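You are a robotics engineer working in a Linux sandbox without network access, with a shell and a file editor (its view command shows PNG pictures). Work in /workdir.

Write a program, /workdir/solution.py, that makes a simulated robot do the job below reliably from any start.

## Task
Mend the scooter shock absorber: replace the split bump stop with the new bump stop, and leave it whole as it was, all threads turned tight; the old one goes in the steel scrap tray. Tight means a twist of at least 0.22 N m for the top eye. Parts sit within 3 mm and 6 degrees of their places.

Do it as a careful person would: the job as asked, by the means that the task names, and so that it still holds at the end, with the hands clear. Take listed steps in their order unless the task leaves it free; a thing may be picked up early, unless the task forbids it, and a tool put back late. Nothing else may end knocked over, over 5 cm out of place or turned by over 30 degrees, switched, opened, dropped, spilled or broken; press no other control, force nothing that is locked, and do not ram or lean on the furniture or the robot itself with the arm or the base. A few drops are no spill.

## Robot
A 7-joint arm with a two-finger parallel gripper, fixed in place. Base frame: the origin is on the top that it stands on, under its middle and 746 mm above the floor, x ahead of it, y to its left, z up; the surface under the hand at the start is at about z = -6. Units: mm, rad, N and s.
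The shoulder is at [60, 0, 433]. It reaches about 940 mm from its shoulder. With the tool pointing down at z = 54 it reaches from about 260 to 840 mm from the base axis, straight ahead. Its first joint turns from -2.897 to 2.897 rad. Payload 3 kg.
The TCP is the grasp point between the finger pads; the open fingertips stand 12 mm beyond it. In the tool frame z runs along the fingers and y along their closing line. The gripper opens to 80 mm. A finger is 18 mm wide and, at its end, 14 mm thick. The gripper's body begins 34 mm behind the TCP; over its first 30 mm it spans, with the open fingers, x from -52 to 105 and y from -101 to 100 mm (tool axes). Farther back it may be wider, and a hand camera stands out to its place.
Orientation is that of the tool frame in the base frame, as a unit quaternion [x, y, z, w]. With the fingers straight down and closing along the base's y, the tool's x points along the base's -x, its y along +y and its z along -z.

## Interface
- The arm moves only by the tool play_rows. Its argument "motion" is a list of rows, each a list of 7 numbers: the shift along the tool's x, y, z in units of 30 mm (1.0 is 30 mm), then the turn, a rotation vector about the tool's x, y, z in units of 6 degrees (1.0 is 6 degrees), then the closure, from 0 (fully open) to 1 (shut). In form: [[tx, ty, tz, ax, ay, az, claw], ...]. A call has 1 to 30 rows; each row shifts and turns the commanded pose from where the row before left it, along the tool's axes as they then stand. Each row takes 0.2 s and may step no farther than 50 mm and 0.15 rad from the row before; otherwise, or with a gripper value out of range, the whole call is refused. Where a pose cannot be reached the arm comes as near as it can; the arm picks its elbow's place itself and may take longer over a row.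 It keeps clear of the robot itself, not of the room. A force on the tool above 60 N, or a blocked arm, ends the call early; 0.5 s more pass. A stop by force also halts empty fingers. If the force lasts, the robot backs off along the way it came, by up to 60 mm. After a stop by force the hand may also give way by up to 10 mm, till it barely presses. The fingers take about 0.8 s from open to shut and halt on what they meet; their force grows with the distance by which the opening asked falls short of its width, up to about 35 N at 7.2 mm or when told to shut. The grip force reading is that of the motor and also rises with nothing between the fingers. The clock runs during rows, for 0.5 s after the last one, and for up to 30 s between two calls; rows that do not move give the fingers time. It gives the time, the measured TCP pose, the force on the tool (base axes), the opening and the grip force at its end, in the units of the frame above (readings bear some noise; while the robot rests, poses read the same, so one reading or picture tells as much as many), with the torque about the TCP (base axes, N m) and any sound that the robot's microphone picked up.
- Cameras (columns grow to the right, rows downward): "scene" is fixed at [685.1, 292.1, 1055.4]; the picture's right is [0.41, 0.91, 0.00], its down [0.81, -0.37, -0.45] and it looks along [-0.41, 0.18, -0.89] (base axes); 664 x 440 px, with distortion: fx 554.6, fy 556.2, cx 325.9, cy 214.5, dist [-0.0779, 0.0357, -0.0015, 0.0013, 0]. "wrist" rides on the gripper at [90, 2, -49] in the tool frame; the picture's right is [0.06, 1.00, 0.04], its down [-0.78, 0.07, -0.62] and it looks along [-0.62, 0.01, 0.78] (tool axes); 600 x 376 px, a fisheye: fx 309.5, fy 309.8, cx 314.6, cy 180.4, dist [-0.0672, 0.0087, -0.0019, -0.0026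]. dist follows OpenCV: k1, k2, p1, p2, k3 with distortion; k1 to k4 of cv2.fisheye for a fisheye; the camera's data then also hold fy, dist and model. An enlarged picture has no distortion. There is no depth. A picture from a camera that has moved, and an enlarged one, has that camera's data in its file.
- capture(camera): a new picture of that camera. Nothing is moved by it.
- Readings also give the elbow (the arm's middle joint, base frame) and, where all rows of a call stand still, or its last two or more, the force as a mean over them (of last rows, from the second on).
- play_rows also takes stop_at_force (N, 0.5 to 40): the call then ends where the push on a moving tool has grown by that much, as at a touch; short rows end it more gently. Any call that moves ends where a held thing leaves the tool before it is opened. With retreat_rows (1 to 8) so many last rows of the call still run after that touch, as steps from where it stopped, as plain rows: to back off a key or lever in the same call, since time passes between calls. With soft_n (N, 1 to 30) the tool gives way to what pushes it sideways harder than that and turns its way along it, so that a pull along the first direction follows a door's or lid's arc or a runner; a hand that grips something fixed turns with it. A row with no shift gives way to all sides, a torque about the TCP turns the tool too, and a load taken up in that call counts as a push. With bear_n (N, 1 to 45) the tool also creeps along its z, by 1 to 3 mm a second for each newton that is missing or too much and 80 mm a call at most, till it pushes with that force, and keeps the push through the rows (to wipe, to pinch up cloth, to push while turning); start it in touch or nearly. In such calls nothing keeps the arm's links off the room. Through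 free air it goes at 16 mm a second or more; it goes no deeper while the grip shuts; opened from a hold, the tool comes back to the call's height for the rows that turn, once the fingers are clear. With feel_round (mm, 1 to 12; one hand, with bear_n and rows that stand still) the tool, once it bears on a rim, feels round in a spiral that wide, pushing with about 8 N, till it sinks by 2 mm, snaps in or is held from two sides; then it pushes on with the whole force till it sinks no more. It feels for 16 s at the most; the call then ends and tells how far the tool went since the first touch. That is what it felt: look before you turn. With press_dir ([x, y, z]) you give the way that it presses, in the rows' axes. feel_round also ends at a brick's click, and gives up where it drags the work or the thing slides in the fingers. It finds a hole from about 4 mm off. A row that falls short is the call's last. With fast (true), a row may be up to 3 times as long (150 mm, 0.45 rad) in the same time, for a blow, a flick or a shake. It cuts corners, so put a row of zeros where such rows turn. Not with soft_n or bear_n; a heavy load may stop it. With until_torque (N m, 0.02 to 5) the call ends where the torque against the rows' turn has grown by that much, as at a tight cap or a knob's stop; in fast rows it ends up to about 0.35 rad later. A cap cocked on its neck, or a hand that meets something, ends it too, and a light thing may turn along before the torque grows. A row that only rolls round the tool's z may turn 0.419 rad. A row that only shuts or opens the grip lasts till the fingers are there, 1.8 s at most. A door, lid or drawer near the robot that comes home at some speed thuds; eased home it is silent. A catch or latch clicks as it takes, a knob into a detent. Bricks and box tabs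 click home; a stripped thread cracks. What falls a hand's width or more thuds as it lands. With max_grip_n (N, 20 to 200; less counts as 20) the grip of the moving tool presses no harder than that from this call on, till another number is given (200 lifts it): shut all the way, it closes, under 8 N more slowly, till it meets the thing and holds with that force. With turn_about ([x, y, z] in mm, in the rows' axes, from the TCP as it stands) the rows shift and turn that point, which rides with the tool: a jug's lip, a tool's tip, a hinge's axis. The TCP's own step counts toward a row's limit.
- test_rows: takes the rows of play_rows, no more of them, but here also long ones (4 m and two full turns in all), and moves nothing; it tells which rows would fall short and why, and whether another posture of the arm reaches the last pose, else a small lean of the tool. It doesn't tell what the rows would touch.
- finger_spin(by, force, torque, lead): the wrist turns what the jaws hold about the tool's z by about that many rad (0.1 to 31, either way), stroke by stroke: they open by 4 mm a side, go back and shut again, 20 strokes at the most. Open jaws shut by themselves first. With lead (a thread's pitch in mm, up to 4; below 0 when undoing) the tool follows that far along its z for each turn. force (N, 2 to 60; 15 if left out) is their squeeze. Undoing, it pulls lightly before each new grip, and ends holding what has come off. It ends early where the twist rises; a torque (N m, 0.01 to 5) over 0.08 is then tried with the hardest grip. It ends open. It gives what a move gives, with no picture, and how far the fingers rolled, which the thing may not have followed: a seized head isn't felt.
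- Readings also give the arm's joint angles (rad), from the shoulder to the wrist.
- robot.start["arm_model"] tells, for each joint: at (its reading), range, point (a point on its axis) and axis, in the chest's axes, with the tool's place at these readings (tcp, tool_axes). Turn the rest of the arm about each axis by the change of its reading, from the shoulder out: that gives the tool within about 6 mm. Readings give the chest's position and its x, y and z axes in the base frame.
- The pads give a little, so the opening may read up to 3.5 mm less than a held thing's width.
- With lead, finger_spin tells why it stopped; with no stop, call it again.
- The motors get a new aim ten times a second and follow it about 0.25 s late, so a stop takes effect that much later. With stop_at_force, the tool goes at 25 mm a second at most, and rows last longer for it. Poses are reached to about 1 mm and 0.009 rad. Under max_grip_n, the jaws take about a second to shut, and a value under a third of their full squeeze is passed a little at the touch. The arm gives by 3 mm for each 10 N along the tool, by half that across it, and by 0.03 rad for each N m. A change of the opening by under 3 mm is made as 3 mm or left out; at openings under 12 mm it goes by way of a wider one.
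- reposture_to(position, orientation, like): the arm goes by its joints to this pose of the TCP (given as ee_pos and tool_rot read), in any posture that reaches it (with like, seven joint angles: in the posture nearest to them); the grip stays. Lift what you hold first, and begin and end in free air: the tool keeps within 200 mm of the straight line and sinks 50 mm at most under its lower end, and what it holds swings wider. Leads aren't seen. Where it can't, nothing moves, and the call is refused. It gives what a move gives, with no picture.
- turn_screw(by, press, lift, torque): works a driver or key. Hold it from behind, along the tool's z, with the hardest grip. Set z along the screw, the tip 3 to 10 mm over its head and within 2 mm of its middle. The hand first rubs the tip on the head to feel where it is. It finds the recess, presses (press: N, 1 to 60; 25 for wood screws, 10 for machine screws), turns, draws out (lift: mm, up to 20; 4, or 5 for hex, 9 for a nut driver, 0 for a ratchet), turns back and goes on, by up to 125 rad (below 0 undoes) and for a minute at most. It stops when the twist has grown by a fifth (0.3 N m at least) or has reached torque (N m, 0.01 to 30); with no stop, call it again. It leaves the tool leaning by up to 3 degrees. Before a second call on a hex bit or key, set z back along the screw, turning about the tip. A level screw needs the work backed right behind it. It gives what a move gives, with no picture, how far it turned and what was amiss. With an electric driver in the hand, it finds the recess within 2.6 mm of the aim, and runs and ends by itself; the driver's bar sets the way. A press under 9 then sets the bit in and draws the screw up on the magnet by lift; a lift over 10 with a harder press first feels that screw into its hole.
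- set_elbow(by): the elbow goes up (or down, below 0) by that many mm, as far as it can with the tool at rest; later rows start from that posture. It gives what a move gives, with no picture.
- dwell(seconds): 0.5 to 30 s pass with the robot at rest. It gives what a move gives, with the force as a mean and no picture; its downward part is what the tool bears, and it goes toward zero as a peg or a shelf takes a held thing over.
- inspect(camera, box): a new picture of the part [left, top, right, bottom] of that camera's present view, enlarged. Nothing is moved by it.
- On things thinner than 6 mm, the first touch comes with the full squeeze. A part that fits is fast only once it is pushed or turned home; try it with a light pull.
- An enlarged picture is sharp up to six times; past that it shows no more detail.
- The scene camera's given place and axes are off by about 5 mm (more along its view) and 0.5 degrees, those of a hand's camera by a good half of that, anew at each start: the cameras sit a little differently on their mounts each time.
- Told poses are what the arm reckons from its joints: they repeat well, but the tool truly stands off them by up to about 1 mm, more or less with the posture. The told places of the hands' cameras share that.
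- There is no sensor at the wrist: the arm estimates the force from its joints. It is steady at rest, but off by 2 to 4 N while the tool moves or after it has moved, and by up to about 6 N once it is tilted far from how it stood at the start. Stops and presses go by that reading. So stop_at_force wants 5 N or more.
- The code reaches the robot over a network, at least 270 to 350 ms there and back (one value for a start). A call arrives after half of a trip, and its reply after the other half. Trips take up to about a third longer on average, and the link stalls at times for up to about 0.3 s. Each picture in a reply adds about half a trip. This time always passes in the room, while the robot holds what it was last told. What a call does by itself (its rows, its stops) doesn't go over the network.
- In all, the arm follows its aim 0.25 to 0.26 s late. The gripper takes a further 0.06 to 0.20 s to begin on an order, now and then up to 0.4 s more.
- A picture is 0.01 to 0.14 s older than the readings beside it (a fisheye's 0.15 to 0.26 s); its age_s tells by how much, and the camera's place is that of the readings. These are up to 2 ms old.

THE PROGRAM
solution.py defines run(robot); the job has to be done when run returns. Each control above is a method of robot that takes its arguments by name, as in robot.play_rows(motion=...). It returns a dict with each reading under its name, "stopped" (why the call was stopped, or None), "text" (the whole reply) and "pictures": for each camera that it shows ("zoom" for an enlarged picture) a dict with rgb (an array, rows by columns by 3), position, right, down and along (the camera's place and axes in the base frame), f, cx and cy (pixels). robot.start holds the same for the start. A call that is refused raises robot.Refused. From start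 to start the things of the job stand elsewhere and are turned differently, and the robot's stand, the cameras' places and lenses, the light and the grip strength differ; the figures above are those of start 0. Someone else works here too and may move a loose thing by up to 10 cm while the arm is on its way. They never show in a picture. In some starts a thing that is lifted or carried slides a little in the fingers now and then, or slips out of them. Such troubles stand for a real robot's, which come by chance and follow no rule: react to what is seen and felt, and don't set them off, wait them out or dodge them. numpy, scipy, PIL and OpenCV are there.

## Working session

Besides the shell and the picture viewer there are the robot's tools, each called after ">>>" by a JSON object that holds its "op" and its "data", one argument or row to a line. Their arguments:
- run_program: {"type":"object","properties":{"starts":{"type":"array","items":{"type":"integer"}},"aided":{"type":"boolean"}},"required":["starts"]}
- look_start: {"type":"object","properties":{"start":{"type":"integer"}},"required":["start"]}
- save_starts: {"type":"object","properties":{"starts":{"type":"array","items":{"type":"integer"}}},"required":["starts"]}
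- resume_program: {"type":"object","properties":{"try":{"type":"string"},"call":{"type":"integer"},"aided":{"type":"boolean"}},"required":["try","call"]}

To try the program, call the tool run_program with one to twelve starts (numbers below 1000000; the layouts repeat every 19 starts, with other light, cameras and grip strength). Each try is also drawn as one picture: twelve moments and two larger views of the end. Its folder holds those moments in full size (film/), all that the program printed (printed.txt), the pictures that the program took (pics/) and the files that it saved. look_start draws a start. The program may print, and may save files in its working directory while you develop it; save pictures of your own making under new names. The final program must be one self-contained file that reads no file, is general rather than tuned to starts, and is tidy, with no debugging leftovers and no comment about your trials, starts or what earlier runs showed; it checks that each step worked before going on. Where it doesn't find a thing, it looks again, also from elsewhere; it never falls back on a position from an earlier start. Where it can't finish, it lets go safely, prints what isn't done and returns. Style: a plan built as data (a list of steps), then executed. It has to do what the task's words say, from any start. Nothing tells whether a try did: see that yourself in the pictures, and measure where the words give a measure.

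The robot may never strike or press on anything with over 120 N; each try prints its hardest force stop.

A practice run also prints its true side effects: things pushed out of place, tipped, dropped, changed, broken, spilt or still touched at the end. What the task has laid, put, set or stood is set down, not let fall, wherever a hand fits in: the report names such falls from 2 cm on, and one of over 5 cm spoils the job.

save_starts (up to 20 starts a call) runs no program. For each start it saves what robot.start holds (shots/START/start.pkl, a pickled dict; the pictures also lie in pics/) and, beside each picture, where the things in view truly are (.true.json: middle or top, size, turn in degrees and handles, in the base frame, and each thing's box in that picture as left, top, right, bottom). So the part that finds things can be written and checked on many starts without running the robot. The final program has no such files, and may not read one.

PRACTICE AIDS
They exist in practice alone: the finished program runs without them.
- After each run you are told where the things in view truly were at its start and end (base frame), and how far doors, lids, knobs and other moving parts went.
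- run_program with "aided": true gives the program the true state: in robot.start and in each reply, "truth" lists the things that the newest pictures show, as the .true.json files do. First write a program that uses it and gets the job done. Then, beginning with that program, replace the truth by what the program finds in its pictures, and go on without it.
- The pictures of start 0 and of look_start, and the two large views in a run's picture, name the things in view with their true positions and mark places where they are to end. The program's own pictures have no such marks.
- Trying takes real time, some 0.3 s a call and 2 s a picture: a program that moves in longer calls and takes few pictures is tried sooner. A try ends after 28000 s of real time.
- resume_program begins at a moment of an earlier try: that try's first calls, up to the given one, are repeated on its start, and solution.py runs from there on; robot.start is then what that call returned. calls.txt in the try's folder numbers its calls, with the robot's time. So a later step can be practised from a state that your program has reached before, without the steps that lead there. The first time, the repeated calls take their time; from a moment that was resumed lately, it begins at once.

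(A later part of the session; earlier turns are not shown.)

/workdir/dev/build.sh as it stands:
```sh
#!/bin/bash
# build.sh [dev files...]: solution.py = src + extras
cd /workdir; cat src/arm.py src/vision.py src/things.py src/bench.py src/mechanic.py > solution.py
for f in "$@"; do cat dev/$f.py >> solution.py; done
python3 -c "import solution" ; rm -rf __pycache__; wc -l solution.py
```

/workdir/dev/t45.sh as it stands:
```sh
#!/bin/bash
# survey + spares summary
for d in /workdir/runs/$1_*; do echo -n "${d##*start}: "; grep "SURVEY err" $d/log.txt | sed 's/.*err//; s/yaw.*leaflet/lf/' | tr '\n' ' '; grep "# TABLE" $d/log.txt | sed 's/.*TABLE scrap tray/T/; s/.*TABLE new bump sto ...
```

>>> {"op": "run_program", "data": {
  "starts": [106,131,132,133,134,135,136,137,138,139,140,141],
  "aided": true
}}

```text
start 106: the program ran to its end; ended at 58 s after 29 calls; force stops 0; side effects: none; picture: runs/038_start106/film.png
truly, at the start (base frame, mm): spring seat middle [308.0, 398.0, 54.0], turned 42.0 degrees; new bump stop middle [455.0, 569.0, 1.0], turned -102.0 degrees; coil spring middle [308.0, 398.0, 95.0], turned 42.0 degrees; top plate middle [308.0, 398.0, 136.0], turned 42.0 degrees; top eye middle [308.0, 398.0, 163.0], turned 42.0 degrees; scrap top [522.0, 509.0, -4.0], turned -45.0 degrees; steel scrap tray middle [522.0, 509.0, 5.0], turned -45.0 degrees
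truly, at the end (base frame, mm): spring seat middle [308.0, 398.0, 54.0], turned 42.0 degrees; new bump stop middle [455.0, 569.0, 1.0], turned -102.0 degrees; coil spring middle [308.0, 398.0, 95.0], turned 42.0 degrees; top plate middle [308.0, 398.0, 136.0], turned 42.0 degrees; top eye middle [308.0, 398.0, 163.0], turned 42.0 degrees; scrap top [522.0, 509.0, -4.0], turned -45.0 degrees
The shock absorber is mended.

start 131: the program ran to its end; ended at 54 s after 29 calls; force stops 0; side effects: none; picture: runs/038_start131/film.png
truly, at the start (base frame, mm): spring seat middle [361.0, 333.0, 66.0], turned 40.0 degrees; new bump stop middle [543.0, 405.0, 7.0], turned 171.0 degrees; dust sleeve middle [361.0, 333.0, 106.0], turned 40.0 degrees; coil spring middle [361.0, 333.0, 110.0], turned 40.0 degrees; top plate middle [361.0, 333.0, 156.0], turned 40.0 degrees; top eye middle [361.0, 333.0, 186.0], turned -108.0 degrees; scrap top [604.0, 475.0, 2.0], turned 151.0 degrees
truly, at the end (base frame, mm): spring seat middle [361.0, 333.0, 66.0], turned 40.0 degrees; new bump stop middle [543.0, 405.0, 7.0], turned 171.0 degrees; dust sleeve middle [361.0, 333.0, 106.0], turned 40.0 degrees; coil spring middle [361.0, 333.0, 110.0], turned 40.0 degrees; top plate middle [361.0, 333.0, 156.0], turned 40.0 degrees; top eye middle [361.0, 333.0, 186.0], turned -108.0 degrees; scrap top [604.0, 475.0, 2.0], turned 151.0 degrees; leaflet middle [230.0, 492.0, 125.0], turned 59.0 degrees
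The shock absorber is mended.

start 132: the program ran to its end; ended at 56 s after 29 calls; force stops 0; side effects: none; picture: runs/038_start132/film.png
truly, at the start (base frame, mm): spring seat middle [292.0, 449.0, 65.0], turned 41.0 degrees; new bump stop middle [521.0, 495.0, 6.0], turned -148.0 degrees; dust sleeve middle [292.0, 449.0, 106.0], turned 41.0 degrees; coil spring middle [292.0, 449.0, 110.0], turned 41.0 degrees; top plate middle [292.0, 449.0, 157.0], turned 41.0 degrees; top eye middle [292.0, 449.0, 187.0], turned 41.0 degrees; scrap top [391.0, 613.0, 0.0], turned -64.0 degrees
truly, at the end (base frame, mm): spring seat middle [292.0, 449.0, 65.0], turned 41.0 degrees; new bump stop middle [521.0, 495.0, 6.0], turned -148.0 degrees; dust sleeve middle [292.0, 449.0, 106.0], turned 41.0 degrees; coil spring middle [292.0, 449.0, 110.0], turned 41.0 degrees; top plate middle [292.0, 449.0, 156.0], turned 41.0 degrees; top eye middle [292.0, 449.0, 187.0], turned 41.0 degrees; scrap top [391.0, 613.0, 0.0], turned -64.0 degrees
The shock absorber is mended.

start 133: the program ran to its end; ended at 59 s after 29 calls; force stops 0; side effects: none; picture: runs/038_start133/film.png
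truly, at the start (base frame, mm): spring seat middle [219.0, 372.0, 61.0], turned 49.0 degrees; new bump stop middle [250.0, 476.0, 3.0], turned 123.0 degrees; dust sleeve middle [219.0, 372.0, 101.0], turned 49.0 degrees; coil spring middle [219.0, 372.0, 106.0], turned 49.0 degrees; top plate middle [219.0, 372.0, 151.0], turned 49.0 degrees; top eye middle [219.0, 372.0, 181.0], turned 49.0 degrees; scrap top [381.0, 664.0, -3.0], turned 31.0 degrees; leaflet middle [80.0, 530.0, 132.0], turned 47.0 degrees
truly, at the end (base frame, mm): spring seat middle [219.0, 372.0, 61.0], turned 49.0 degrees; new bump stop middle [250.0, 476.0, 3.0], turned 123.0 degrees; dust sleeve middle [219.0, 372.0, 101.0], turned 49.0 degrees; coil spring middle [219.0, 372.0, 106.0], turned 49.0 degrees; top plate middle [219.0, 372.0, 151.0], turned 49.0 degrees; top eye middle [219.0, 372.0, 181.0], turned 49.0 degrees; scrap top [381.0, 664.0, -3.0], turned 31.0 degrees
The shock absorber is mended.

start 134: the program ran to its end; ended at 58 s after 29 calls; force stops 0; side effects: none; picture: runs/038_start134/film.png
truly, at the start (base frame, mm): spring seat middle [259.0, 435.0, 66.0], turned 40.0 degrees; new bump stop middle [359.0, 384.0, 8.0], turned 151.0 degrees; dust sleeve middle [259.0, 435.0, 107.0], turned 40.0 degrees; coil spring middle [259.0, 435.0, 111.0], turned 40.0 degrees; top plate middle [259.0, 435.0, 157.0], turned 40.0 degrees; top eye middle [259.0, 435.0, 188.0], turned 79.0 degrees; scrap top [382.0, 715.0, 2.0], turned 38.0 degrees
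truly, at the end (base frame, mm): spring seat middle [259.0, 435.0, 66.0], turned 40.0 degrees; new bump stop middle [359.0, 384.0, 8.0], turned 151.0 degrees; coil spring middle [259.0, 435.0, 111.0], turned 40.0 degrees; top plate middle [259.0, 435.0, 157.0], turned 40.0 degrees; top eye middle [259.0, 435.0, 188.0], turned 79.0 degrees; scrap top [382.0, 715.0, 2.0], turned 38.0 degrees
The shock absorber is mended.

start 135: the program ran to its end; ended at 58 s after 29 calls; force stops 0; side effects: none; picture: runs/038_start135/film.png
truly, at the start (base frame, mm): spring seat middle [175.0, 371.0, 56.0], turned 41.0 degrees; new bump stop middle [276.0, 514.0, 1.0], turned 111.0 degrees; dust sleeve middle [175.0, 371.0, 94.0], turned 41.0 degrees; coil spring middle [175.0, 371.0, 97.0], turned 41.0 degrees; top plate middle [175.0, 371.0, 140.0], turned 41.0 degrees; top eye middle [175.0, 371.0, 169.0], turned -79.0 degrees; scrap top [319.0, 384.0, -3.0], turned 63.0 degrees; steel scrap tray middle [319.0, 384.0, 5.0], turned 63.0 degrees
truly, at the end (base frame, mm): spring seat middle [175.0, 371.0, 56.0], turned 41.0 degrees; new bump stop middle [276.0, 514.0, 1.0], turned 111.0 degrees; dust sleeve middle [175.0, 371.0, 94.0], turned 41.0 degrees; coil spring middle [175.0, 371.0, 97.0], turned 41.0 degrees; top plate middle [175.0, 371.0, 140.0], turned 41.0 degrees; top eye middle [175.0, 371.0, 169.0], turned -79.0 degrees; scrap top [319.0, 384.0, -3.0], turned 63.0 degrees; steel scrap tray middle [319.0, 384.0, 5.0], turned 63.0 degrees; leaflet middle [28.0, 490.0, 122.0], turned 42.0 degrees
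The shock absorber is mended.

start 136: the program ran to its end; ended at 61 s after 29 calls; force stops 0; side effects: none; picture: runs/038_start136/film.png
truly, at the start (base frame, mm): spring seat middle [175.0, 408.0, 56.0], turned 48.0 degrees; new bump stop middle [317.0, 335.0, -1.0], turned 29.0 degrees; dust sleeve middle [175.0, 408.0, 96.0], turned 48.0 degrees; coil spring middle [175.0, 408.0, 100.0], turned 48.0 degrees; top plate middle [175.0, 408.0, 144.0], turned 48.0 degrees; top eye middle [175.0, 408.0, 173.0], turned 48.0 degrees; scrap top [358.0, 527.0, -6.0], turned -50.0 degrees; leaflet middle [-2.0, 637.0, 125.0], turned 53.0 degrees
truly, at the end (base frame, mm): spring seat middle [175.0, 408.0, 56.0], turned 48.0 degrees; new bump stop middle [317.0, 335.0, -1.0], turned 29.0 degrees; dust sleeve middle [175.0, 408.0, 96.0], turned 48.0 degrees; coil spring middle [175.0, 408.0, 100.0], turned 48.0 degrees; top plate middle [175.0, 408.0, 144.0], turned 48.0 degrees; top eye middle [175.0, 408.0, 173.0], turned 48.0 degrees; scrap top [358.0, 527.0, -6.0], turned -50.0 degrees
The shock absorber is mended.

start 137: the program ran to its end; ended at 60 s after 29 calls; force stops 0; side effects: none; picture: runs/038_start137/film.png
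truly, at the start (base frame, mm): spring seat middle [283.0, 281.0, 59.0], turned 40.0 degrees; new bump stop middle [335.0, 391.0, 1.0], turned -155.0 degrees; dust sleeve middle [283.0, 281.0, 99.0], turned 40.0 degrees; coil spring middle [283.0, 281.0, 103.0], turned 40.0 degrees; top plate middle [283.0, 281.0, 148.0], turned 40.0 degrees; top eye middle [283.0, 281.0, 177.0], turned 40.0 degrees; scrap top [508.0, 321.0, -4.0], turned 104.0 degrees
truly, at the end (base frame, mm): spring seat middle [283.0, 281.0, 59.0], turned 40.0 degrees; new bump stop middle [335.0, 391.0, 1.0], turned -155.0 degrees; dust sleeve middle [283.0, 281.0, 99.0], turned 40.0 degrees; coil spring middle [283.0, 281.0, 103.0], turned 40.0 degrees; top plate middle [283.0, 281.0, 148.0], turned 40.0 degrees; top eye middle [283.0, 281.0, 177.0], turned 40.0 degrees; scrap top [508.0, 321.0, -4.0], turned 104.0 degrees
The shock absorber is mended.

start 138: the program ran to its end; ended at 59 s after 29 calls; force stops 0; side effects: none; picture: runs/038_start138/film.png
truly, at the start (base frame, mm): spring seat middle [303.0, 276.0, 55.0], turned 39.0 degrees; new bump stop middle [433.0, 443.0, -1.0], turned -39.0 degrees; coil spring middle [303.0, 276.0, 97.0], turned 39.0 degrees; top plate middle [303.0, 276.0, 140.0], turned 39.0 degrees; top eye middle [303.0, 276.0, 169.0], turned 39.0 degrees; scrap top [532.0, 337.0, -6.0], turned 9.0 degrees; leaflet middle [84.0, 485.0, 131.0], turned 28.0 degrees
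truly, at the end (base frame, mm): spring seat middle [303.0, 276.0, 55.0], turned 39.0 degrees; new bump stop middle [433.0, 443.0, -1.0], turned -39.0 degrees; coil spring middle [303.0, 276.0, 97.0], turned 39.0 degrees; top plate middle [303.0, 276.0, 140.0], turned 39.0 degrees; top eye middle [303.0, 276.0, 169.0], turned 39.0 degrees; scrap top [532.0, 337.0, -6.0], turned 9.0 degrees
The shock absorber is mended.

start 139: the program ran to its end; ended at 58 s after 29 calls; force stops 0; side effects: none; picture: runs/038_start139/film.png
truly, at the start (base frame, mm): spring seat middle [277.0, 506.0, 60.0], turned 41.0 degrees; new bump stop middle [293.0, 442.0, 3.0], turned -140.0 degrees; dust sleeve middle [277.0, 506.0, 99.0], turned 41.0 degrees; coil spring middle [277.0, 506.0, 103.0], turned 41.0 degrees; top plate middle [277.0, 506.0, 148.0], turned 41.0 degrees; top eye middle [277.0, 506.0, 177.0], turned 41.0 degrees; scrap top [418.0, 668.0, -2.0], turned -105.0 degrees
truly, at the end (base frame, mm): spring seat middle [277.0, 506.0, 60.0], turned 41.0 degrees; new bump stop middle [293.0, 442.0, 3.0], turned -140.0 degrees; coil spring middle [277.0, 506.0, 103.0], turned 41.0 degrees; top plate middle [277.0, 506.0, 148.0], turned 41.0 degrees; top eye middle [277.0, 506.0, 177.0], turned 41.0 degrees; scrap top [418.0, 668.0, -2.0], turned -105.0 degrees
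The shock absorber is mended.

start 140: the program ran to its end; ended at 62 s after 29 calls; force stops 0; side effects: none; picture: runs/038_start140/film.png
truly, at the start (base frame, mm): spring seat middle [196.0, 340.0, 56.0], turned 43.0 degrees; new bump stop middle [445.0, 502.0, 4.0], turned -142.0 degrees; dust sleeve middle [196.0, 340.0, 93.0], turned 43.0 degrees; coil spring middle [196.0, 340.0, 97.0], turned 43.0 degrees; top plate middle [196.0, 340.0, 139.0], turned 43.0 degrees; top eye middle [196.0, 340.0, 167.0], turned 27.0 degrees; scrap top [294.0, 271.0, -1.0], turned 54.0 degrees; leaflet middle [119.0, 591.0, 123.0], turned 41.0 degrees
truly, at the end (base frame, mm): spring seat middle [196.0, 340.0, 56.0], turned 43.0 degrees; new bump stop middle [445.0, 502.0, 4.0], turned -142.0 degrees; dust sleeve middle [196.0, 340.0, 93.0], turned 43.0 degrees; coil spring middle [196.0, 340.0, 97.0], turned 43.0 degrees; top plate middle [196.0, 340.0, 139.0], turned 43.0 degrees; top eye middle [196.0, 340.0, 167.0], turned 27.0 degrees; scrap top [294.0, 271.0, -1.0], turned 54.0 degrees; steel scrap tray middle [294.0, 271.0, 7.0], turned 54.0 degrees
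The shock absorber is mended.

start 141: the program ran to its end; ended at 65 s after 32 calls; force stops 0; side effects: none; picture: runs/038_start141/film.png
truly, at the start (base frame, mm): spring seat middle [262.0, 387.0, 58.0], turned 50.0 degrees; new bump stop middle [426.0, 481.0, 6.0], turned -125.0 degrees; dust sleeve middle [262.0, 387.0, 94.0], turned 50.0 degrees; coil spring middle [262.0, 387.0, 98.0], turned 50.0 degrees; top plate middle [262.0, 387.0, 138.0], turned 50.0 degrees; top eye middle [262.0, 387.0, 165.0], turned 50.0 degrees; scrap top [493.0, 593.0, 1.0], turned -64.0 degrees; leaflet middle [146.0, 604.0, 127.0], turned 59.0 degrees
truly, at the end (base frame, mm): spring seat middle [262.0, 387.0, 58.0], turned 50.0 degrees; new bump stop middle [426.0, 481.0, 6.0], turned -125.0 degrees; dust sleeve middle [262.0, 387.0, 94.0], turned 50.0 degrees; coil spring middle [262.0, 387.0, 98.0], turned 50.0 degrees; top plate middle [262.0, 387.0, 138.0], turned 50.0 degrees; top eye middle [262.0, 387.0, 165.0], turned 50.0 degrees; scrap top [493.0, 593.0, 1.0], turned -64.0 degrees; leaflet middle [146.0, 604.0, 127.0], turned 59.0 degrees
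The shock absorber is mended.
```

>>> {"op": "run_program", "data": {
  "starts": [142,143,144,145,146,147,148,149,150,151,152,153],
  "aided": true
}}

```text
start 142: the program ran to its end; ended at 65 s after 33 calls; force stops 0; side effects: none; picture: runs/039_start142/film.png
truly, at the start (base frame, mm): spring seat middle [105.0, 429.0, 61.0], turned 50.0 degrees; new bump stop middle [100.0, 572.0, 4.0], turned -43.0 degrees; coil spring middle [105.0, 429.0, 104.0], turned 50.0 degrees; top plate middle [105.0, 429.0, 148.0], turned 50.0 degrees; top eye middle [105.0, 429.0, 177.0], turned 50.0 degrees; scrap top [328.0, 579.0, -1.0], turned -154.0 degrees
truly, at the end (base frame, mm): spring seat middle [105.0, 429.0, 61.0], turned 50.0 degrees; new bump stop middle [100.0, 572.0, 4.0], turned -43.0 degrees; coil spring middle [105.0, 429.0, 104.0], turned 50.0 degrees; top plate middle [105.0, 429.0, 148.0], turned 50.0 degrees; top eye middle [105.0, 429.0, 177.0], turned 50.0 degrees; scrap top [328.0, 579.0, -1.0], turned -154.0 degrees; leaflet middle [-61.0, 594.0, 139.0], turned 49.0 degrees
The shock absorber is mended.

start 143: the program ran to its end; ended at 63 s after 32 calls; force stops 0; side effects: none; picture: runs/039_start143/film.png
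truly, at the start (base frame, mm): spring seat middle [146.0, 421.0, 57.0], turned 51.0 degrees; new bump stop middle [99.0, 514.0, 3.0], turned -153.0 degrees; coil spring middle [146.0, 421.0, 99.0], turned 51.0 degrees; top plate middle [146.0, 421.0, 141.0], turned 51.0 degrees; top eye middle [146.0, 421.0, 169.0], turned 51.0 degrees; scrap top [228.0, 568.0, -2.0], turned -173.0 degrees; leaflet middle [-89.0, 622.0, 130.0], turned 39.0 degrees
truly, at the end (base frame, mm): spring seat middle [146.0, 421.0, 57.0], turned 51.0 degrees; new bump stop middle [99.0, 514.0, 3.0], turned -153.0 degrees; coil spring middle [146.0, 421.0, 99.0], turned 51.0 degrees; top plate middle [146.0, 421.0, 141.0], turned 51.0 degrees; top eye middle [146.0, 421.0, 169.0], turned 51.0 degrees; scrap top [228.0, 568.0, -2.0], turned -173.0 degrees; steel scrap tray middle [228.0, 568.0, 6.0], turned -173.0 degrees; leaflet middle [-89.0, 622.0, 130.0], turned 39.0 degrees
The shock absorber is mended.

start 144: the program ran to its end; ended at 58 s after 30 calls; force stops 0; side effects: none; picture: runs/039_start144/film.png
truly, at the start (base frame, mm): spring seat middle [308.0, 398.0, 54.0], turned 42.0 degrees; new bump stop middle [455.0, 569.0, 1.0], turned -102.0 degrees; dust sleeve middle [308.0, 398.0, 91.0], turned 42.0 degrees; coil spring middle [308.0, 398.0, 95.0], turned 42.0 degrees; top plate middle [308.0, 398.0, 136.0], turned 42.0 degrees; top eye middle [308.0, 398.0, 163.0], turned 42.0 degrees; scrap top [522.0, 509.0, -4.0], turned -45.0 degrees
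truly, at the end (base frame, mm): spring seat middle [308.0, 398.0, 54.0], turned 42.0 degrees; new bump stop middle [455.0, 569.0, 1.0], turned -102.0 degrees; dust sleeve middle [308.0, 398.0, 91.0], turned 42.0 degrees; coil spring middle [308.0, 398.0, 95.0], turned 42.0 degrees; top plate middle [308.0, 398.0, 136.0], turned 42.0 degrees; top eye middle [308.0, 398.0, 163.0], turned 42.0 degrees; scrap top [522.0, 509.0, -4.0], turned -45.0 degrees
The shock absorber is mended.

start 145: the program ran to its end; ended at 63 s after 29 calls; force stops 0; side effects: none; picture: runs/039_start145/film.png
truly, at the start (base frame, mm): spring seat middle [299.0, 352.0, 54.0], turned 41.0 degrees; new bump stop middle [434.0, 483.0, 1.0], turned -74.0 degrees; dust sleeve middle [299.0, 352.0, 92.0], turned 41.0 degrees; coil spring middle [299.0, 352.0, 95.0], turned 41.0 degrees; top plate middle [299.0, 352.0, 137.0], turned 41.0 degrees; top eye middle [299.0, 352.0, 165.0], turned 41.0 degrees; scrap top [473.0, 409.0, -4.0], turned 41.0 degrees
truly, at the end (base frame, mm): spring seat middle [299.0, 352.0, 54.0], turned 41.0 degrees; new bump stop middle [434.0, 483.0, 1.0], turned -74.0 degrees; coil spring middle [299.0, 352.0, 95.0], turned 41.0 degrees; top plate middle [299.0, 352.0, 137.0], turned 41.0 degrees; top eye middle [299.0, 352.0, 165.0], turned 41.0 degrees; scrap top [473.0, 409.0, -4.0], turned 41.0 degrees
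The shock absorber is mended.

start 146: the program ran to its end; ended at 62 s after 29 calls; force stops 0; side effects: none; picture: runs/039_start146/film.png
truly, at the start (base frame, mm): spring seat middle [320.0, 455.0, 55.0], turned 43.0 degrees; new bump stop middle [223.0, 361.0, 2.0], turned -1.0 degrees; dust sleeve middle [320.0, 455.0, 92.0], turned 43.0 degrees; coil spring middle [320.0, 455.0, 95.0], turned 43.0 degrees; top plate middle [320.0, 455.0, 137.0], turned 43.0 degrees; top eye middle [320.0, 455.0, 165.0], turned 170.0 degrees; scrap top [438.0, 600.0, -2.0], turned -104.0 degrees; leaflet middle [136.0, 682.0, 128.0], turned 51.0 degrees
truly, at the end (base frame, mm): spring seat middle [320.0, 455.0, 55.0], turned 43.0 degrees; new bump stop middle [223.0, 361.0, 2.0], turned -1.0 degrees; dust sleeve middle [320.0, 455.0, 92.0], turned 43.0 degrees; coil spring middle [320.0, 455.0, 95.0], turned 43.0 degrees; top plate middle [320.0, 455.0, 137.0], turned 43.0 degrees; top eye middle [320.0, 455.0, 165.0], turned 170.0 degrees; scrap top [438.0, 600.0, -2.0], turned -104.0 degrees
The shock absorber is mended.

start 147: the program ran to its end; ended at 60 s after 29 calls; force stops 0; side effects: none; picture: runs/039_start147/film.png
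truly, at the start (base frame, mm): spring seat middle [240.0, 497.0, 61.0], turned 49.0 degrees; new bump stop middle [482.0, 552.0, 1.0], turned -89.0 degrees; coil spring middle [240.0, 497.0, 107.0], turned 49.0 degrees; top plate middle [240.0, 497.0, 154.0], turned 49.0 degrees; top eye middle [240.0, 497.0, 185.0], turned 49.0 degrees; scrap top [366.0, 648.0, -5.0], turned -180.0 degrees; leaflet middle [130.0, 704.0, 123.0], turned 47.0 degrees
truly, at the end (base frame, mm): spring seat middle [240.0, 497.0, 61.0], turned 49.0 degrees; new bump stop middle [482.0, 552.0, 1.0], turned -89.0 degrees; coil spring middle [240.0, 497.0, 107.0], turned 49.0 degrees; top plate middle [240.0, 497.0, 154.0], turned 49.0 degrees; top eye middle [240.0, 497.0, 185.0], turned 49.0 degrees; scrap top [366.0, 648.0, -5.0], turned -180.0 degrees
The shock absorber is mended.

start 148: the program ran to its end; ended at 59 s after 29 calls; force stops 0; side effects: none; picture: runs/039_start148/film.png
truly, at the start (base frame, mm): spring seat middle [156.0, 461.0, 65.0], turned 46.0 degrees; new bump stop middle [161.0, 577.0, 6.0], turned -152.0 degrees; dust sleeve middle [156.0, 461.0, 106.0], turned 46.0 degrees; coil spring middle [156.0, 461.0, 110.0], turned 46.0 degrees; top plate middle [156.0, 461.0, 156.0], turned 46.0 degrees; top eye middle [156.0, 461.0, 186.0], turned 46.0 degrees; scrap top [384.0, 424.0, 0.0], turned -178.0 degrees
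truly, at the end (base frame, mm): spring seat middle [156.0, 461.0, 65.0], turned 46.0 degrees; new bump stop middle [161.0, 577.0, 6.0], turned -152.0 degrees; coil spring middle [156.0, 461.0, 110.0], turned 46.0 degrees; top plate middle [156.0, 461.0, 156.0], turned 46.0 degrees; top eye middle [156.0, 461.0, 186.0], turned 46.0 degrees; scrap top [384.0, 424.0, 0.0], turned -178.0 degrees; steel scrap tray middle [384.0, 424.0, 8.0], turned -178.0 degrees
The shock absorber is mended.

start 149: the program ran to its end; ended at 57 s after 29 calls; force stops 0; side effects: none; picture: runs/039_start149/film.png
truly, at the start (base frame, mm): spring seat middle [394.0, 87.0, 62.0], turned -2.0 degrees; new bump stop middle [454.0, 8.0, 4.0], turned -28.0 degrees; coil spring middle [394.0, 87.0, 106.0], turned -2.0 degrees; top plate middle [394.0, 87.0, 151.0], turned -2.0 degrees; top eye middle [394.0, 87.0, 183.0], turned 25.0 degrees; scrap top [545.0, -40.0, -2.0], turned -133.0 degrees; leaflet middle [325.0, 386.0, 135.0], turned -6.0 degrees
truly, at the end (base frame, mm): spring seat middle [394.0, 87.0, 62.0], turned -2.0 degrees; new bump stop middle [454.0, 8.0, 4.0], turned -28.0 degrees; coil spring middle [394.0, 87.0, 106.0], turned -2.0 degrees; top plate middle [394.0, 87.0, 151.0], turned -2.0 degrees; top eye middle [394.0, 87.0, 183.0], turned 25.0 degrees; scrap top [545.0, -40.0, -2.0], turned -133.0 degrees; steel scrap tray middle [545.0, -40.0, 6.0], turned -133.0 degrees
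The shock absorber is mended.

start 150: the program ran to its end; ended at 59 s after 29 calls; force stops 0; side effects: none; picture: runs/039_start150/film.png
truly, at the start (base frame, mm): spring seat middle [361.0, 333.0, 66.0], turned 40.0 degrees; new bump stop middle [543.0, 405.0, 7.0], turned 171.0 degrees; dust sleeve middle [361.0, 333.0, 106.0], turned 40.0 degrees; coil spring middle [361.0, 333.0, 110.0], turned 40.0 degrees; top plate middle [361.0, 333.0, 156.0], turned 40.0 degrees; top eye middle [361.0, 333.0, 186.0], turned -108.0 degrees; scrap top [604.0, 475.0, 2.0], turned 151.0 degrees
truly, at the end (base frame, mm): spring seat middle [361.0, 333.0, 66.0], turned 40.0 degrees; new bump stop middle [543.0, 405.0, 7.0], turned 171.0 degrees; coil spring middle [361.0, 333.0, 110.0], turned 40.0 degrees; top plate middle [361.0, 333.0, 156.0], turned 40.0 degrees; top eye middle [361.0, 333.0, 186.0], turned -108.0 degrees; scrap top [604.0, 475.0, 2.0], turned 151.0 degrees; leaflet middle [230.0, 492.0, 125.0], turned 59.0 degrees
The shock absorber is mended.

start 151: the program ran to its end; ended at 60 s after 29 calls; force stops 0; side effects: none; picture: runs/039_start151/film.png
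truly, at the start (base frame, mm): spring seat middle [292.0, 449.0, 65.0], turned 41.0 degrees; new bump stop middle [521.0, 495.0, 6.0], turned -148.0 degrees; dust sleeve middle [292.0, 449.0, 106.0], turned 41.0 degrees; coil spring middle [292.0, 449.0, 110.0], turned 41.0 degrees; top plate middle [292.0, 449.0, 157.0], turned 41.0 degrees; top eye middle [292.0, 449.0, 187.0], turned 41.0 degrees; scrap top [391.0, 613.0, 0.0], turned -64.0 degrees; steel scrap tray middle [391.0, 613.0, 8.0], turned -64.0 degrees
truly, at the end (base frame, mm): spring seat middle [292.0, 449.0, 65.0], turned 41.0 degrees; new bump stop middle [521.0, 495.0, 6.0], turned -148.0 degrees; dust sleeve middle [292.0, 449.0, 106.0], turned 41.0 degrees; coil spring middle [292.0, 449.0, 110.0], turned 41.0 degrees; top plate middle [292.0, 449.0, 156.0], turned 41.0 degrees; top eye middle [292.0, 449.0, 187.0], turned 41.0 degrees; scrap top [391.0, 613.0, 0.0], turned -64.0 degrees
The shock absorber is mended.

start 152: the program ran to its end; ended at 62 s after 32 calls; force stops 0; side effects: none; picture: runs/039_start152/film.png
truly, at the start (base frame, mm): spring seat middle [219.0, 372.0, 61.0], turned 49.0 degrees; new bump stop middle [250.0, 476.0, 3.0], turned 123.0 degrees; dust sleeve middle [219.0, 372.0, 101.0], turned 49.0 degrees; coil spring middle [219.0, 372.0, 106.0], turned 49.0 degrees; top plate middle [219.0, 372.0, 151.0], turned 49.0 degrees; top eye middle [219.0, 372.0, 181.0], turned 49.0 degrees; scrap top [381.0, 664.0, -3.0], turned 31.0 degrees
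truly, at the end (base frame, mm): spring seat middle [219.0, 372.0, 61.0], turned 49.0 degrees; new bump stop middle [250.0, 476.0, 3.0], turned 123.0 degrees; coil spring middle [219.0, 372.0, 106.0], turned 49.0 degrees; top plate middle [219.0, 372.0, 151.0], turned 49.0 degrees; top eye middle [219.0, 372.0, 181.0], turned 49.0 degrees; scrap top [381.0, 664.0, -3.0], turned 31.0 degrees; leaflet middle [80.0, 530.0, 132.0], turned 47.0 degrees
The shock absorber is mended.

start 153: the program ran to its end; ended at 62 s after 32 calls; force stops 0; side effects: none; picture: runs/039_start153/film.png
truly, at the start (base frame, mm): spring seat middle [259.0, 435.0, 66.0], turned 40.0 degrees; new bump stop middle [359.0, 384.0, 8.0], turned 151.0 degrees; dust sleeve middle [259.0, 435.0, 107.0], turned 40.0 degrees; coil spring middle [259.0, 435.0, 111.0], turned 40.0 degrees; top plate middle [259.0, 435.0, 157.0], turned 40.0 degrees; top eye middle [259.0, 435.0, 188.0], turned 79.0 degrees; scrap top [382.0, 715.0, 2.0], turned 38.0 degrees; leaflet middle [34.0, 516.0, 127.0], turned 53.0 degrees
truly, at the end (base frame, mm): spring seat middle [259.0, 435.0, 66.0], turned 40.0 degrees; new bump stop middle [359.0, 384.0, 8.0], turned 151.0 degrees; coil spring middle [259.0, 435.0, 111.0], turned 40.0 degrees; top plate middle [259.0, 435.0, 157.0], turned 40.0 degrees; top eye middle [259.0, 435.0, 188.0], turned 79.0 degrees; scrap top [382.0, 715.0, 2.0], turned 38.0 degrees; leaflet middle [34.0, 516.0, 127.0], turned 53.0 degrees
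The shock absorber is mended.
```

```bash
cd /workdir; (dev/t45.sh 038; dev/t45.sh 039) | sed 's/ T[ -].*//; s/ N[ -].*//' | cut -c1-90; dev/build.sh; cp solution.py dev/solution_040.py; awk 'length>120' solution.py; grep -n "open(\|pickle\|truth\|Logged" solution.py; python3 -m pyflakes solution.py 2>&1 | head -3
```

```text
106:  xy [-0.1,0.8] level 1.1 plate 0.1 lf [3.0,174.0,-11.0] -2.0
131:  xy [-0.0,-0.2] level 0.4 plate -0.3 lf [-1.0,158.0,-4.0] 1.0
132:  xy [0.1,0.0] level -0.2 plate -0.2 lf [0.0,159.0,-3.0] 0.0
133:  xy [-0.2,-0.7] level -0.6 plate -0.7 lf [13.0,174.0,-5.0] -1.0
134:  xy [0.2,-0.1] level 0.6 plate -0.1 lf [7.0,164.0,-10.0] -1.0
135:  xy [0.1,-0.4] level -0.4 plate -0.4 lf [-2.0,163.0,-5.0] 0.0
136:  xy [-0.5,-0.1] level -0.1 plate -0.7 lf [2.0,170.0,-6.0] -1.0
137:  xy [-0.0,-1.1] level 0.1 plate -0.6 lf [6.0,173.0,-8.0] 0.0
138:  xy [0.5,0.4] level -0.1 plate -0.4 lf [-2.0,176.0,-4.0] 0.0
139:  xy [-0.9,0.4] level -0.8 plate -0.6 lf [-3.0,159.0,-4.0] 0.0
140:  xy [-0.2,-0.2] level 3.3 plate 1.1 lf [-12.0,158.0,-7.0] -1.0
141:  xy [-0.3,0.1] level -1.6 plate -0.9 lf [-8.0,162.0,-2.0] 1.0
142:  xy [-0.3,-0.1] level 0.1 plate -0.7 lf [5.0,181.0,-5.0] -1.0
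143:  xy [-0.2,0.3] level 1.1 plate -0.2 lf [-8.0,172.0,-9.0] 1.0
144:  xy [0.4,0.5] level 1.3 plate -0.2 lf [-11.0,168.0,-4.0] 0.0
145:  xy [0.7,0.6] level -0.3 plate -0.6 lf [3.0,155.0,-4.0] -1.0
146:  xy [-0.3,0.0] level -0.2 plate 0.4 lf [-8.0,172.0,-9.0] -1.0
147:  xy [-0.1,0.5] level 0.2 plate -0.8 lf [-11.0,169.0,-9.0] 1.0
148:  xy [0.1,0.4] level 1.8 plate 0.1 lf [-13.0,160.0,-5.0] -1.0
149:  xy [0.4,-0.1] level 0.1 plate 0.6 lf [-25.0,176.0,-4.0] 0.0
150:  xy [0.1,0.7] level 0.5 plate -0.8 lf [-2.0,158.0,-4.0] 1.0
151:  xy [0.6,-0.5] level -0.5 plate -0.6 lf [9.0,159.0,-3.0] 0.0
152:  xy [-0.2,-0.5] level -0.3 plate -0.7 lf [13.0,174.0,-5.0] -1.0
153:  xy [0.3,-0.4] level 0.4 plate -0.1 lf [10.0,161.0,-6.0] 1.0
1458 solution.py
python3.13: No module named pyflakes
```

>>> {"op": "run_program", "data": {
  "starts": [500,501,502,503,504,505,506,507,508,509,510,511]
}}

```text
start 500: the program ran to its end; ended at 1139 s after 566 calls; force stops 0; side effects: none; picture: runs/040_start500/film.png
truly, at the start (base frame, mm): spring seat middle [277.0, 506.0, 60.0], turned 41.0 degrees; new bump stop middle [293.0, 442.0, 3.0], turned -140.0 degrees; dust sleeve middle [277.0, 506.0, 99.0], turned 41.0 degrees; coil spring middle [277.0, 506.0, 103.0], turned 41.0 degrees; top plate middle [277.0, 506.0, 148.0], turned 41.0 degrees; top eye middle [277.0, 506.0, 177.0], turned 41.0 degrees; scrap top [418.0, 668.0, -2.0], turned -105.0 degrees
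truly, at the end (base frame, mm): spring seat middle [277.0, 506.0, 60.0], turned 42.0 degrees; coil spring middle [277.0, 507.0, 103.0], turned 36.0 degrees; top plate middle [277.0, 506.0, 148.0], turned 40.0 degrees; top eye middle [277.0, 506.0, 177.0], turned 42.0 degrees; split bump stop middle [421.0, 677.0, 7.0], turned 34.0 degrees; scrap top [418.0, 668.0, -2.0], turned -105.0 degrees; leaflet middle [83.0, 755.0, 120.0], turned 52.0 degrees; steel scrap tray middle [418.0, 668.0, 6.0], turned -105.0 degrees
The shock absorber is mended.

start 501: the program ran to its end; ended at 1070 s after 541 calls; force stops 0; side effects: none; picture: runs/040_start501/film.png
truly, at the start (base frame, mm): spring seat middle [196.0, 340.0, 56.0], turned 43.0 degrees; new bump stop middle [445.0, 502.0, 4.0], turned -142.0 degrees; coil spring middle [196.0, 340.0, 97.0], turned 43.0 degrees; top plate middle [196.0, 340.0, 139.0], turned 43.0 degrees; top eye middle [196.0, 340.0, 167.0], turned 27.0 degrees; scrap top [295.0, 271.0, -1.0], turned 54.0 degrees; leaflet middle [120.0, 591.0, 123.0], turned 41.0 degrees
truly, at the end (base frame, mm): spring seat middle [196.0, 340.0, 56.0], turned 43.0 degrees; coil spring middle [197.0, 341.0, 97.0], turned 39.0 degrees; top plate middle [197.0, 340.0, 138.0], turned 69.0 degrees; top eye middle [196.0, 340.0, 166.0], turned 44.0 degrees; split bump stop middle [311.0, 254.0, 7.0], turned -23.0 degrees; scrap top [295.0, 271.0, -1.0], turned 54.0 degrees; steel scrap tray middle [295.0, 271.0, 7.0], turned 54.0 degrees
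The shock absorber is mended.

start 502: the program ran to its end; ended at 1030 s after 545 calls; force stops 1, the hardest at 60 N; side effects: none; picture: runs/040_start502/film.png
truly, at the start (base frame, mm): spring seat middle [262.0, 388.0, 58.0], turned 50.0 degrees; new bump stop middle [426.0, 481.0, 6.0], turned -125.0 degrees; dust sleeve middle [262.0, 388.0, 94.0], turned 50.0 degrees; coil spring middle [262.0, 388.0, 98.0], turned 50.0 degrees; top plate middle [262.0, 388.0, 138.0], turned 50.0 degrees; top eye middle [262.0, 388.0, 165.0], turned 50.0 degrees; scrap top [492.0, 593.0, 1.0], turned -64.0 degrees
truly, at the end (base frame, mm): spring seat middle [262.0, 388.0, 58.0], turned 50.0 degrees; coil spring middle [262.0, 387.0, 98.0], turned 53.0 degrees; top plate middle [262.0, 388.0, 138.0], turned 51.0 degrees; top eye middle [262.0, 388.0, 165.0], turned 51.0 degrees; split bump stop middle [492.0, 600.0, 10.0], turned 53.0 degrees; scrap top [492.0, 593.0, 1.0], turned -64.0 degrees; leaflet middle [146.0, 604.0, 127.0], turned 59.0 degrees; steel scrap tray middle [492.0, 593.0, 10.0], turned -64.0 degrees
The shock absorber is mended.

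start 503: the program ran to its end; ended at 1221 s after 630 calls; force stops 0; side effects: none; picture: runs/040_start503/film.png
truly, at the start (base frame, mm): spring seat middle [105.0, 429.0, 61.0], turned 50.0 degrees; new bump stop middle [100.0, 572.0, 4.0], turned -43.0 degrees; dust sleeve middle [105.0, 429.0, 100.0], turned 50.0 degrees; coil spring middle [105.0, 429.0, 104.0], turned 50.0 degrees; top plate middle [105.0, 429.0, 148.0], turned 50.0 degrees; top eye middle [105.0, 429.0, 177.0], turned 50.0 degrees; scrap top [328.0, 579.0, -1.0], turned -154.0 degrees; leaflet middle [-61.0, 594.0, 139.0], turned 49.0 degrees
truly, at the end (base frame, mm): spring seat middle [105.0, 429.0, 61.0], turned 50.0 degrees; dust sleeve middle [105.0, 429.0, 100.0], turned 45.0 degrees; coil spring middle [106.0, 428.0, 104.0], turned 54.0 degrees; top plate middle [105.0, 429.0, 148.0], turned -10.0 degrees; top eye middle [105.0, 429.0, 177.0], turned -130.0 degrees; split bump stop middle [332.0, 583.0, 8.0], turned 24.0 degrees; scrap top [328.0, 579.0, -1.0], turned -154.0 degrees; leaflet middle [-61.0, 594.0, 139.0], turned 49.0 degrees; steel scrap tray middle [328.0, 579.0, 7.0], turned -154.0 degrees
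screw the top eye on tight: the part slipped out of the fingers
The shock absorber is mended.

start 504: the program ran to its end; ended at 1274 s after 633 calls; force stops 0; side effects: none; picture: runs/040_start504/film.png
truly, at the start (base frame, mm): spring seat middle [146.0, 421.0, 57.0], turned 51.0 degrees; new bump stop middle [99.0, 514.0, 3.0], turned -153.0 degrees; dust sleeve middle [146.0, 421.0, 95.0], turned 51.0 degrees; coil spring middle [146.0, 421.0, 99.0], turned 51.0 degrees; top plate middle [146.0, 421.0, 141.0], turned 51.0 degrees; top eye middle [146.0, 421.0, 169.0], turned 51.0 degrees; scrap top [228.0, 568.0, -2.0], turned -173.0 degrees; leaflet middle [-89.0, 622.0, 130.0], turned 39.0 degrees
truly, at the end (base frame, mm): spring seat middle [146.0, 421.0, 57.0], turned 51.0 degrees; dust sleeve middle [146.0, 422.0, 95.0], turned 45.0 degrees; coil spring middle [147.0, 422.0, 99.0], turned 44.0 degrees; top plate middle [146.0, 421.0, 141.0], turned 48.0 degrees; top eye middle [146.0, 421.0, 169.0], turned 52.0 degrees; split bump stop middle [232.0, 577.0, 7.0], turned 23.0 degrees; scrap top [228.0, 568.0, -2.0], turned -173.0 degrees; steel scrap tray middle [228.0, 568.0, 6.0], turned -173.0 degrees; leaflet middle [-89.0, 622.0, 130.0], turned 39.0 degrees
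The shock absorber is mended.

start 505: the program ran to its end; ended at 1071 s after 572 calls; force stops 0; side effects: none; picture: runs/040_start505/film.png
truly, at the start (base frame, mm): spring seat middle [308.0, 398.0, 54.0], turned 42.0 degrees; new bump stop middle [455.0, 569.0, 1.0], turned -102.0 degrees; coil spring middle [308.0, 398.0, 95.0], turned 42.0 degrees; top plate middle [308.0, 398.0, 136.0], turned 42.0 degrees; top eye middle [308.0, 398.0, 163.0], turned 42.0 degrees; scrap top [522.0, 509.0, -4.0], turned -45.0 degrees
truly, at the end (base frame, mm): spring seat middle [308.0, 399.0, 54.0], turned 42.0 degrees; coil spring middle [309.0, 399.0, 95.0], turned 48.0 degrees; top plate middle [308.0, 399.0, 136.0], turned 44.0 degrees; top eye middle [308.0, 398.0, 163.0], turned 44.0 degrees; split bump stop middle [523.0, 513.0, 5.0], turned 44.0 degrees; scrap top [523.0, 509.0, -4.0], turned -45.0 degrees; leaflet middle [178.0, 672.0, 128.0], turned 52.0 degrees; steel scrap tray middle [523.0, 509.0, 5.0], turned -45.0 degrees
The shock absorber is mended.

start 506: the program ran to its end; ended at 1140 s after 616 calls; force stops 0; side effects: none; picture: runs/040_start506/film.png
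truly, at the start (base frame, mm): spring seat middle [299.0, 352.0, 54.0], turned 41.0 degrees; new bump stop middle [434.0, 483.0, 1.0], turned -74.0 degrees; dust sleeve middle [299.0, 352.0, 92.0], turned 41.0 degrees; coil spring middle [299.0, 352.0, 95.0], turned 41.0 degrees; top plate middle [299.0, 352.0, 137.0], turned 41.0 degrees; top eye middle [299.0, 352.0, 165.0], turned 41.0 degrees; scrap top [473.0, 409.0, -4.0], turned 41.0 degrees; leaflet middle [46.0, 467.0, 115.0], turned 51.0 degrees
truly, at the end (base frame, mm): spring seat middle [299.0, 352.0, 54.0], turned 41.0 degrees; coil spring middle [299.0, 352.0, 95.0], turned 45.0 degrees; top plate middle [299.0, 352.0, 137.0], turned 34.0 degrees; top eye middle [299.0, 352.0, 165.0], turned 41.0 degrees; split bump stop middle [479.0, 412.0, 4.0], turned 16.0 degrees; scrap top [473.0, 409.0, -4.0], turned 41.0 degrees; steel scrap tray middle [473.0, 409.0, 4.0], turned 41.0 degrees
take off the dust sleeve: the part slipped out of the fingers
The shock absorber is mended.

start 507: the program ran to its end; ended at 1272 s after 638 calls; force stops 0; side effects: none; picture: runs/040_start507/film.png
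truly, at the start (base frame, mm): spring seat middle [320.0, 455.0, 55.0], turned 43.0 degrees; new bump stop middle [223.0, 361.0, 2.0], turned -1.0 degrees; dust sleeve middle [320.0, 455.0, 92.0], turned 43.0 degrees; coil spring middle [320.0, 455.0, 95.0], turned 43.0 degrees; top plate middle [320.0, 455.0, 137.0], turned 43.0 degrees; top eye middle [320.0, 455.0, 165.0], turned 170.0 degrees; scrap top [438.0, 600.0, -2.0], turned -104.0 degrees
truly, at the end (base frame, mm): spring seat middle [320.0, 455.0, 55.0], turned 43.0 degrees; coil spring middle [320.0, 454.0, 95.0], turned 70.0 degrees; top plate middle [320.0, 454.0, 136.0], turned 71.0 degrees; top eye middle [320.0, 455.0, 164.0], turned 44.0 degrees; split bump stop middle [441.0, 607.0, 6.0], turned 43.0 degrees; scrap top [438.0, 601.0, -2.0], turned -104.0 degrees; leaflet middle [135.0, 682.0, 128.0], turned 51.0 degrees; steel scrap tray middle [438.0, 601.0, 6.0], turned -104.0 degrees
take off the stop ring: the part slipped out of the fingers
fit the new bump stop: the part slipped out of the fingers
The shock absorber is mended.

start 508: the program ran to its end; ended at 1094 s after 578 calls; force stops 0; side effects: none; picture: runs/040_start508/film.png
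truly, at the start (base frame, mm): spring seat middle [240.0, 498.0, 61.0], turned 49.0 degrees; new bump stop middle [482.0, 552.0, 1.0], turned -89.0 degrees; coil spring middle [240.0, 498.0, 107.0], turned 49.0 degrees; top plate middle [240.0, 498.0, 154.0], turned 49.0 degrees; top eye middle [240.0, 498.0, 185.0], turned 49.0 degrees; scrap top [366.0, 648.0, -5.0], turned -180.0 degrees; leaflet middle [130.0, 704.0, 123.0], turned 47.0 degrees
truly, at the end (base frame, mm): spring seat middle [240.0, 498.0, 61.0], turned 49.0 degrees; coil spring middle [239.0, 497.0, 107.0], turned 54.0 degrees; top plate middle [240.0, 498.0, 154.0], turned 38.0 degrees; top eye middle [240.0, 498.0, 185.0], turned 51.0 degrees; split bump stop middle [374.0, 658.0, 5.0], turned 50.0 degrees; scrap top [366.0, 649.0, -5.0], turned -180.0 degrees; leaflet middle [130.0, 704.0, 123.0], turned 47.0 degrees; steel scrap tray middle [366.0, 649.0, 3.0], turned -180.0 degrees
put the split bump stop in the scrap tray: the part slipped out of the fingers
The shock absorber is mended.

start 509: the program ran to its end; ended at 1260 s after 653 calls; force stops 0; side effects: none; picture: runs/040_start509/film.png
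truly, at the start (base frame, mm): spring seat middle [156.0, 461.0, 65.0], turned 46.0 degrees; new bump stop middle [161.0, 577.0, 6.0], turned -152.0 degrees; coil spring middle [156.0, 461.0, 110.0], turned 46.0 degrees; top plate middle [156.0, 461.0, 156.0], turned 46.0 degrees; top eye middle [156.0, 461.0, 186.0], turned 46.0 degrees; scrap top [384.0, 424.0, 0.0], turned -178.0 degrees; leaflet middle [10.0, 685.0, 125.0], turned 67.0 degrees
truly, at the end (base frame, mm): spring seat middle [156.0, 460.0, 65.0], turned 48.0 degrees; coil spring middle [156.0, 462.0, 110.0], turned 49.0 degrees; top plate middle [156.0, 461.0, 156.0], turned -30.0 degrees; top eye middle [156.0, 461.0, 186.0], turned 46.0 degrees; split bump stop middle [393.0, 434.0, 10.0], turned -1.0 degrees; scrap top [384.0, 425.0, 0.0], turned -178.0 degrees; leaflet middle [10.0, 685.0, 125.0], turned 67.0 degrees
take off the coil spring: the part slipped out of the fingers
fit the top plate: the hand met something on its way down
fit the top plate: the hand met something on its way down
fit the top plate: the hand met something on its way down
fit the top plate: the hand met something on its way down
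fit the top plate: the hand met something on its way down
The shock absorber is mended.

start 510: the program ran to its end; ended at 1167 s after 580 calls; force stops 0; side effects: none; picture: runs/040_start510/film.png
truly, at the start (base frame, mm): spring seat middle [394.0, 87.0, 62.0], turned -2.0 degrees; new bump stop middle [454.0, 8.0, 4.0], turned -28.0 degrees; dust sleeve middle [394.0, 87.0, 102.0], turned -2.0 degrees; coil spring middle [394.0, 87.0, 106.0], turned -2.0 degrees; top plate middle [394.0, 87.0, 151.0], turned -2.0 degrees; top eye middle [394.0, 87.0, 183.0], turned 25.0 degrees; scrap top [545.0, -40.0, -2.0], turned -133.0 degrees; leaflet middle [325.0, 386.0, 135.0], turned -6.0 degrees
truly, at the end (base frame, mm): spring seat middle [393.0, 87.0, 62.0], turned -2.0 degrees; coil spring middle [395.0, 87.0, 106.0], turned -9.0 degrees; top plate middle [393.0, 87.0, 151.0], turned -1.0 degrees; top eye middle [394.0, 87.0, 181.0], turned -1.0 degrees; split bump stop middle [556.0, -41.0, 7.0], turned -17.0 degrees; scrap top [545.0, -40.0, -2.0], turned -133.0 degrees; steel scrap tray middle [545.0, -40.0, 6.0], turned -133.0 degrees
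The shock absorber is mended.

start 511: the program ran to its end; ended at 1166 s after 613 calls; force stops 0; side effects: none; picture: runs/040_start511/film.png
truly, at the start (base frame, mm): spring seat middle [361.0, 333.0, 66.0], turned 40.0 degrees; new bump stop middle [543.0, 405.0, 7.0], turned 171.0 degrees; coil spring middle [361.0, 333.0, 110.0], turned 40.0 degrees; top plate middle [361.0, 333.0, 156.0], turned 40.0 degrees; top eye middle [361.0, 333.0, 186.0], turned -108.0 degrees; scrap top [604.0, 475.0, 2.0], turned 151.0 degrees; leaflet middle [230.0, 492.0, 125.0], turned 59.0 degrees
truly, at the end (base frame, mm): spring seat middle [361.0, 333.0, 65.0], turned 40.0 degrees; coil spring middle [363.0, 334.0, 110.0], turned 34.0 degrees; top plate middle [361.0, 333.0, 155.0], turned 39.0 degrees; top eye middle [361.0, 333.0, 185.0], turned 41.0 degrees; split bump stop middle [613.0, 479.0, 11.0], turned 16.0 degrees; scrap top [605.0, 475.0, 2.0], turned 151.0 degrees; leaflet middle [230.0, 492.0, 125.0], turned 59.0 degrees; steel scrap tray middle [605.0, 475.0, 10.0], turned 151.0 degrees
unscrew the top eye: the part slipped out of the fingers
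The shock absorber is mended.
```

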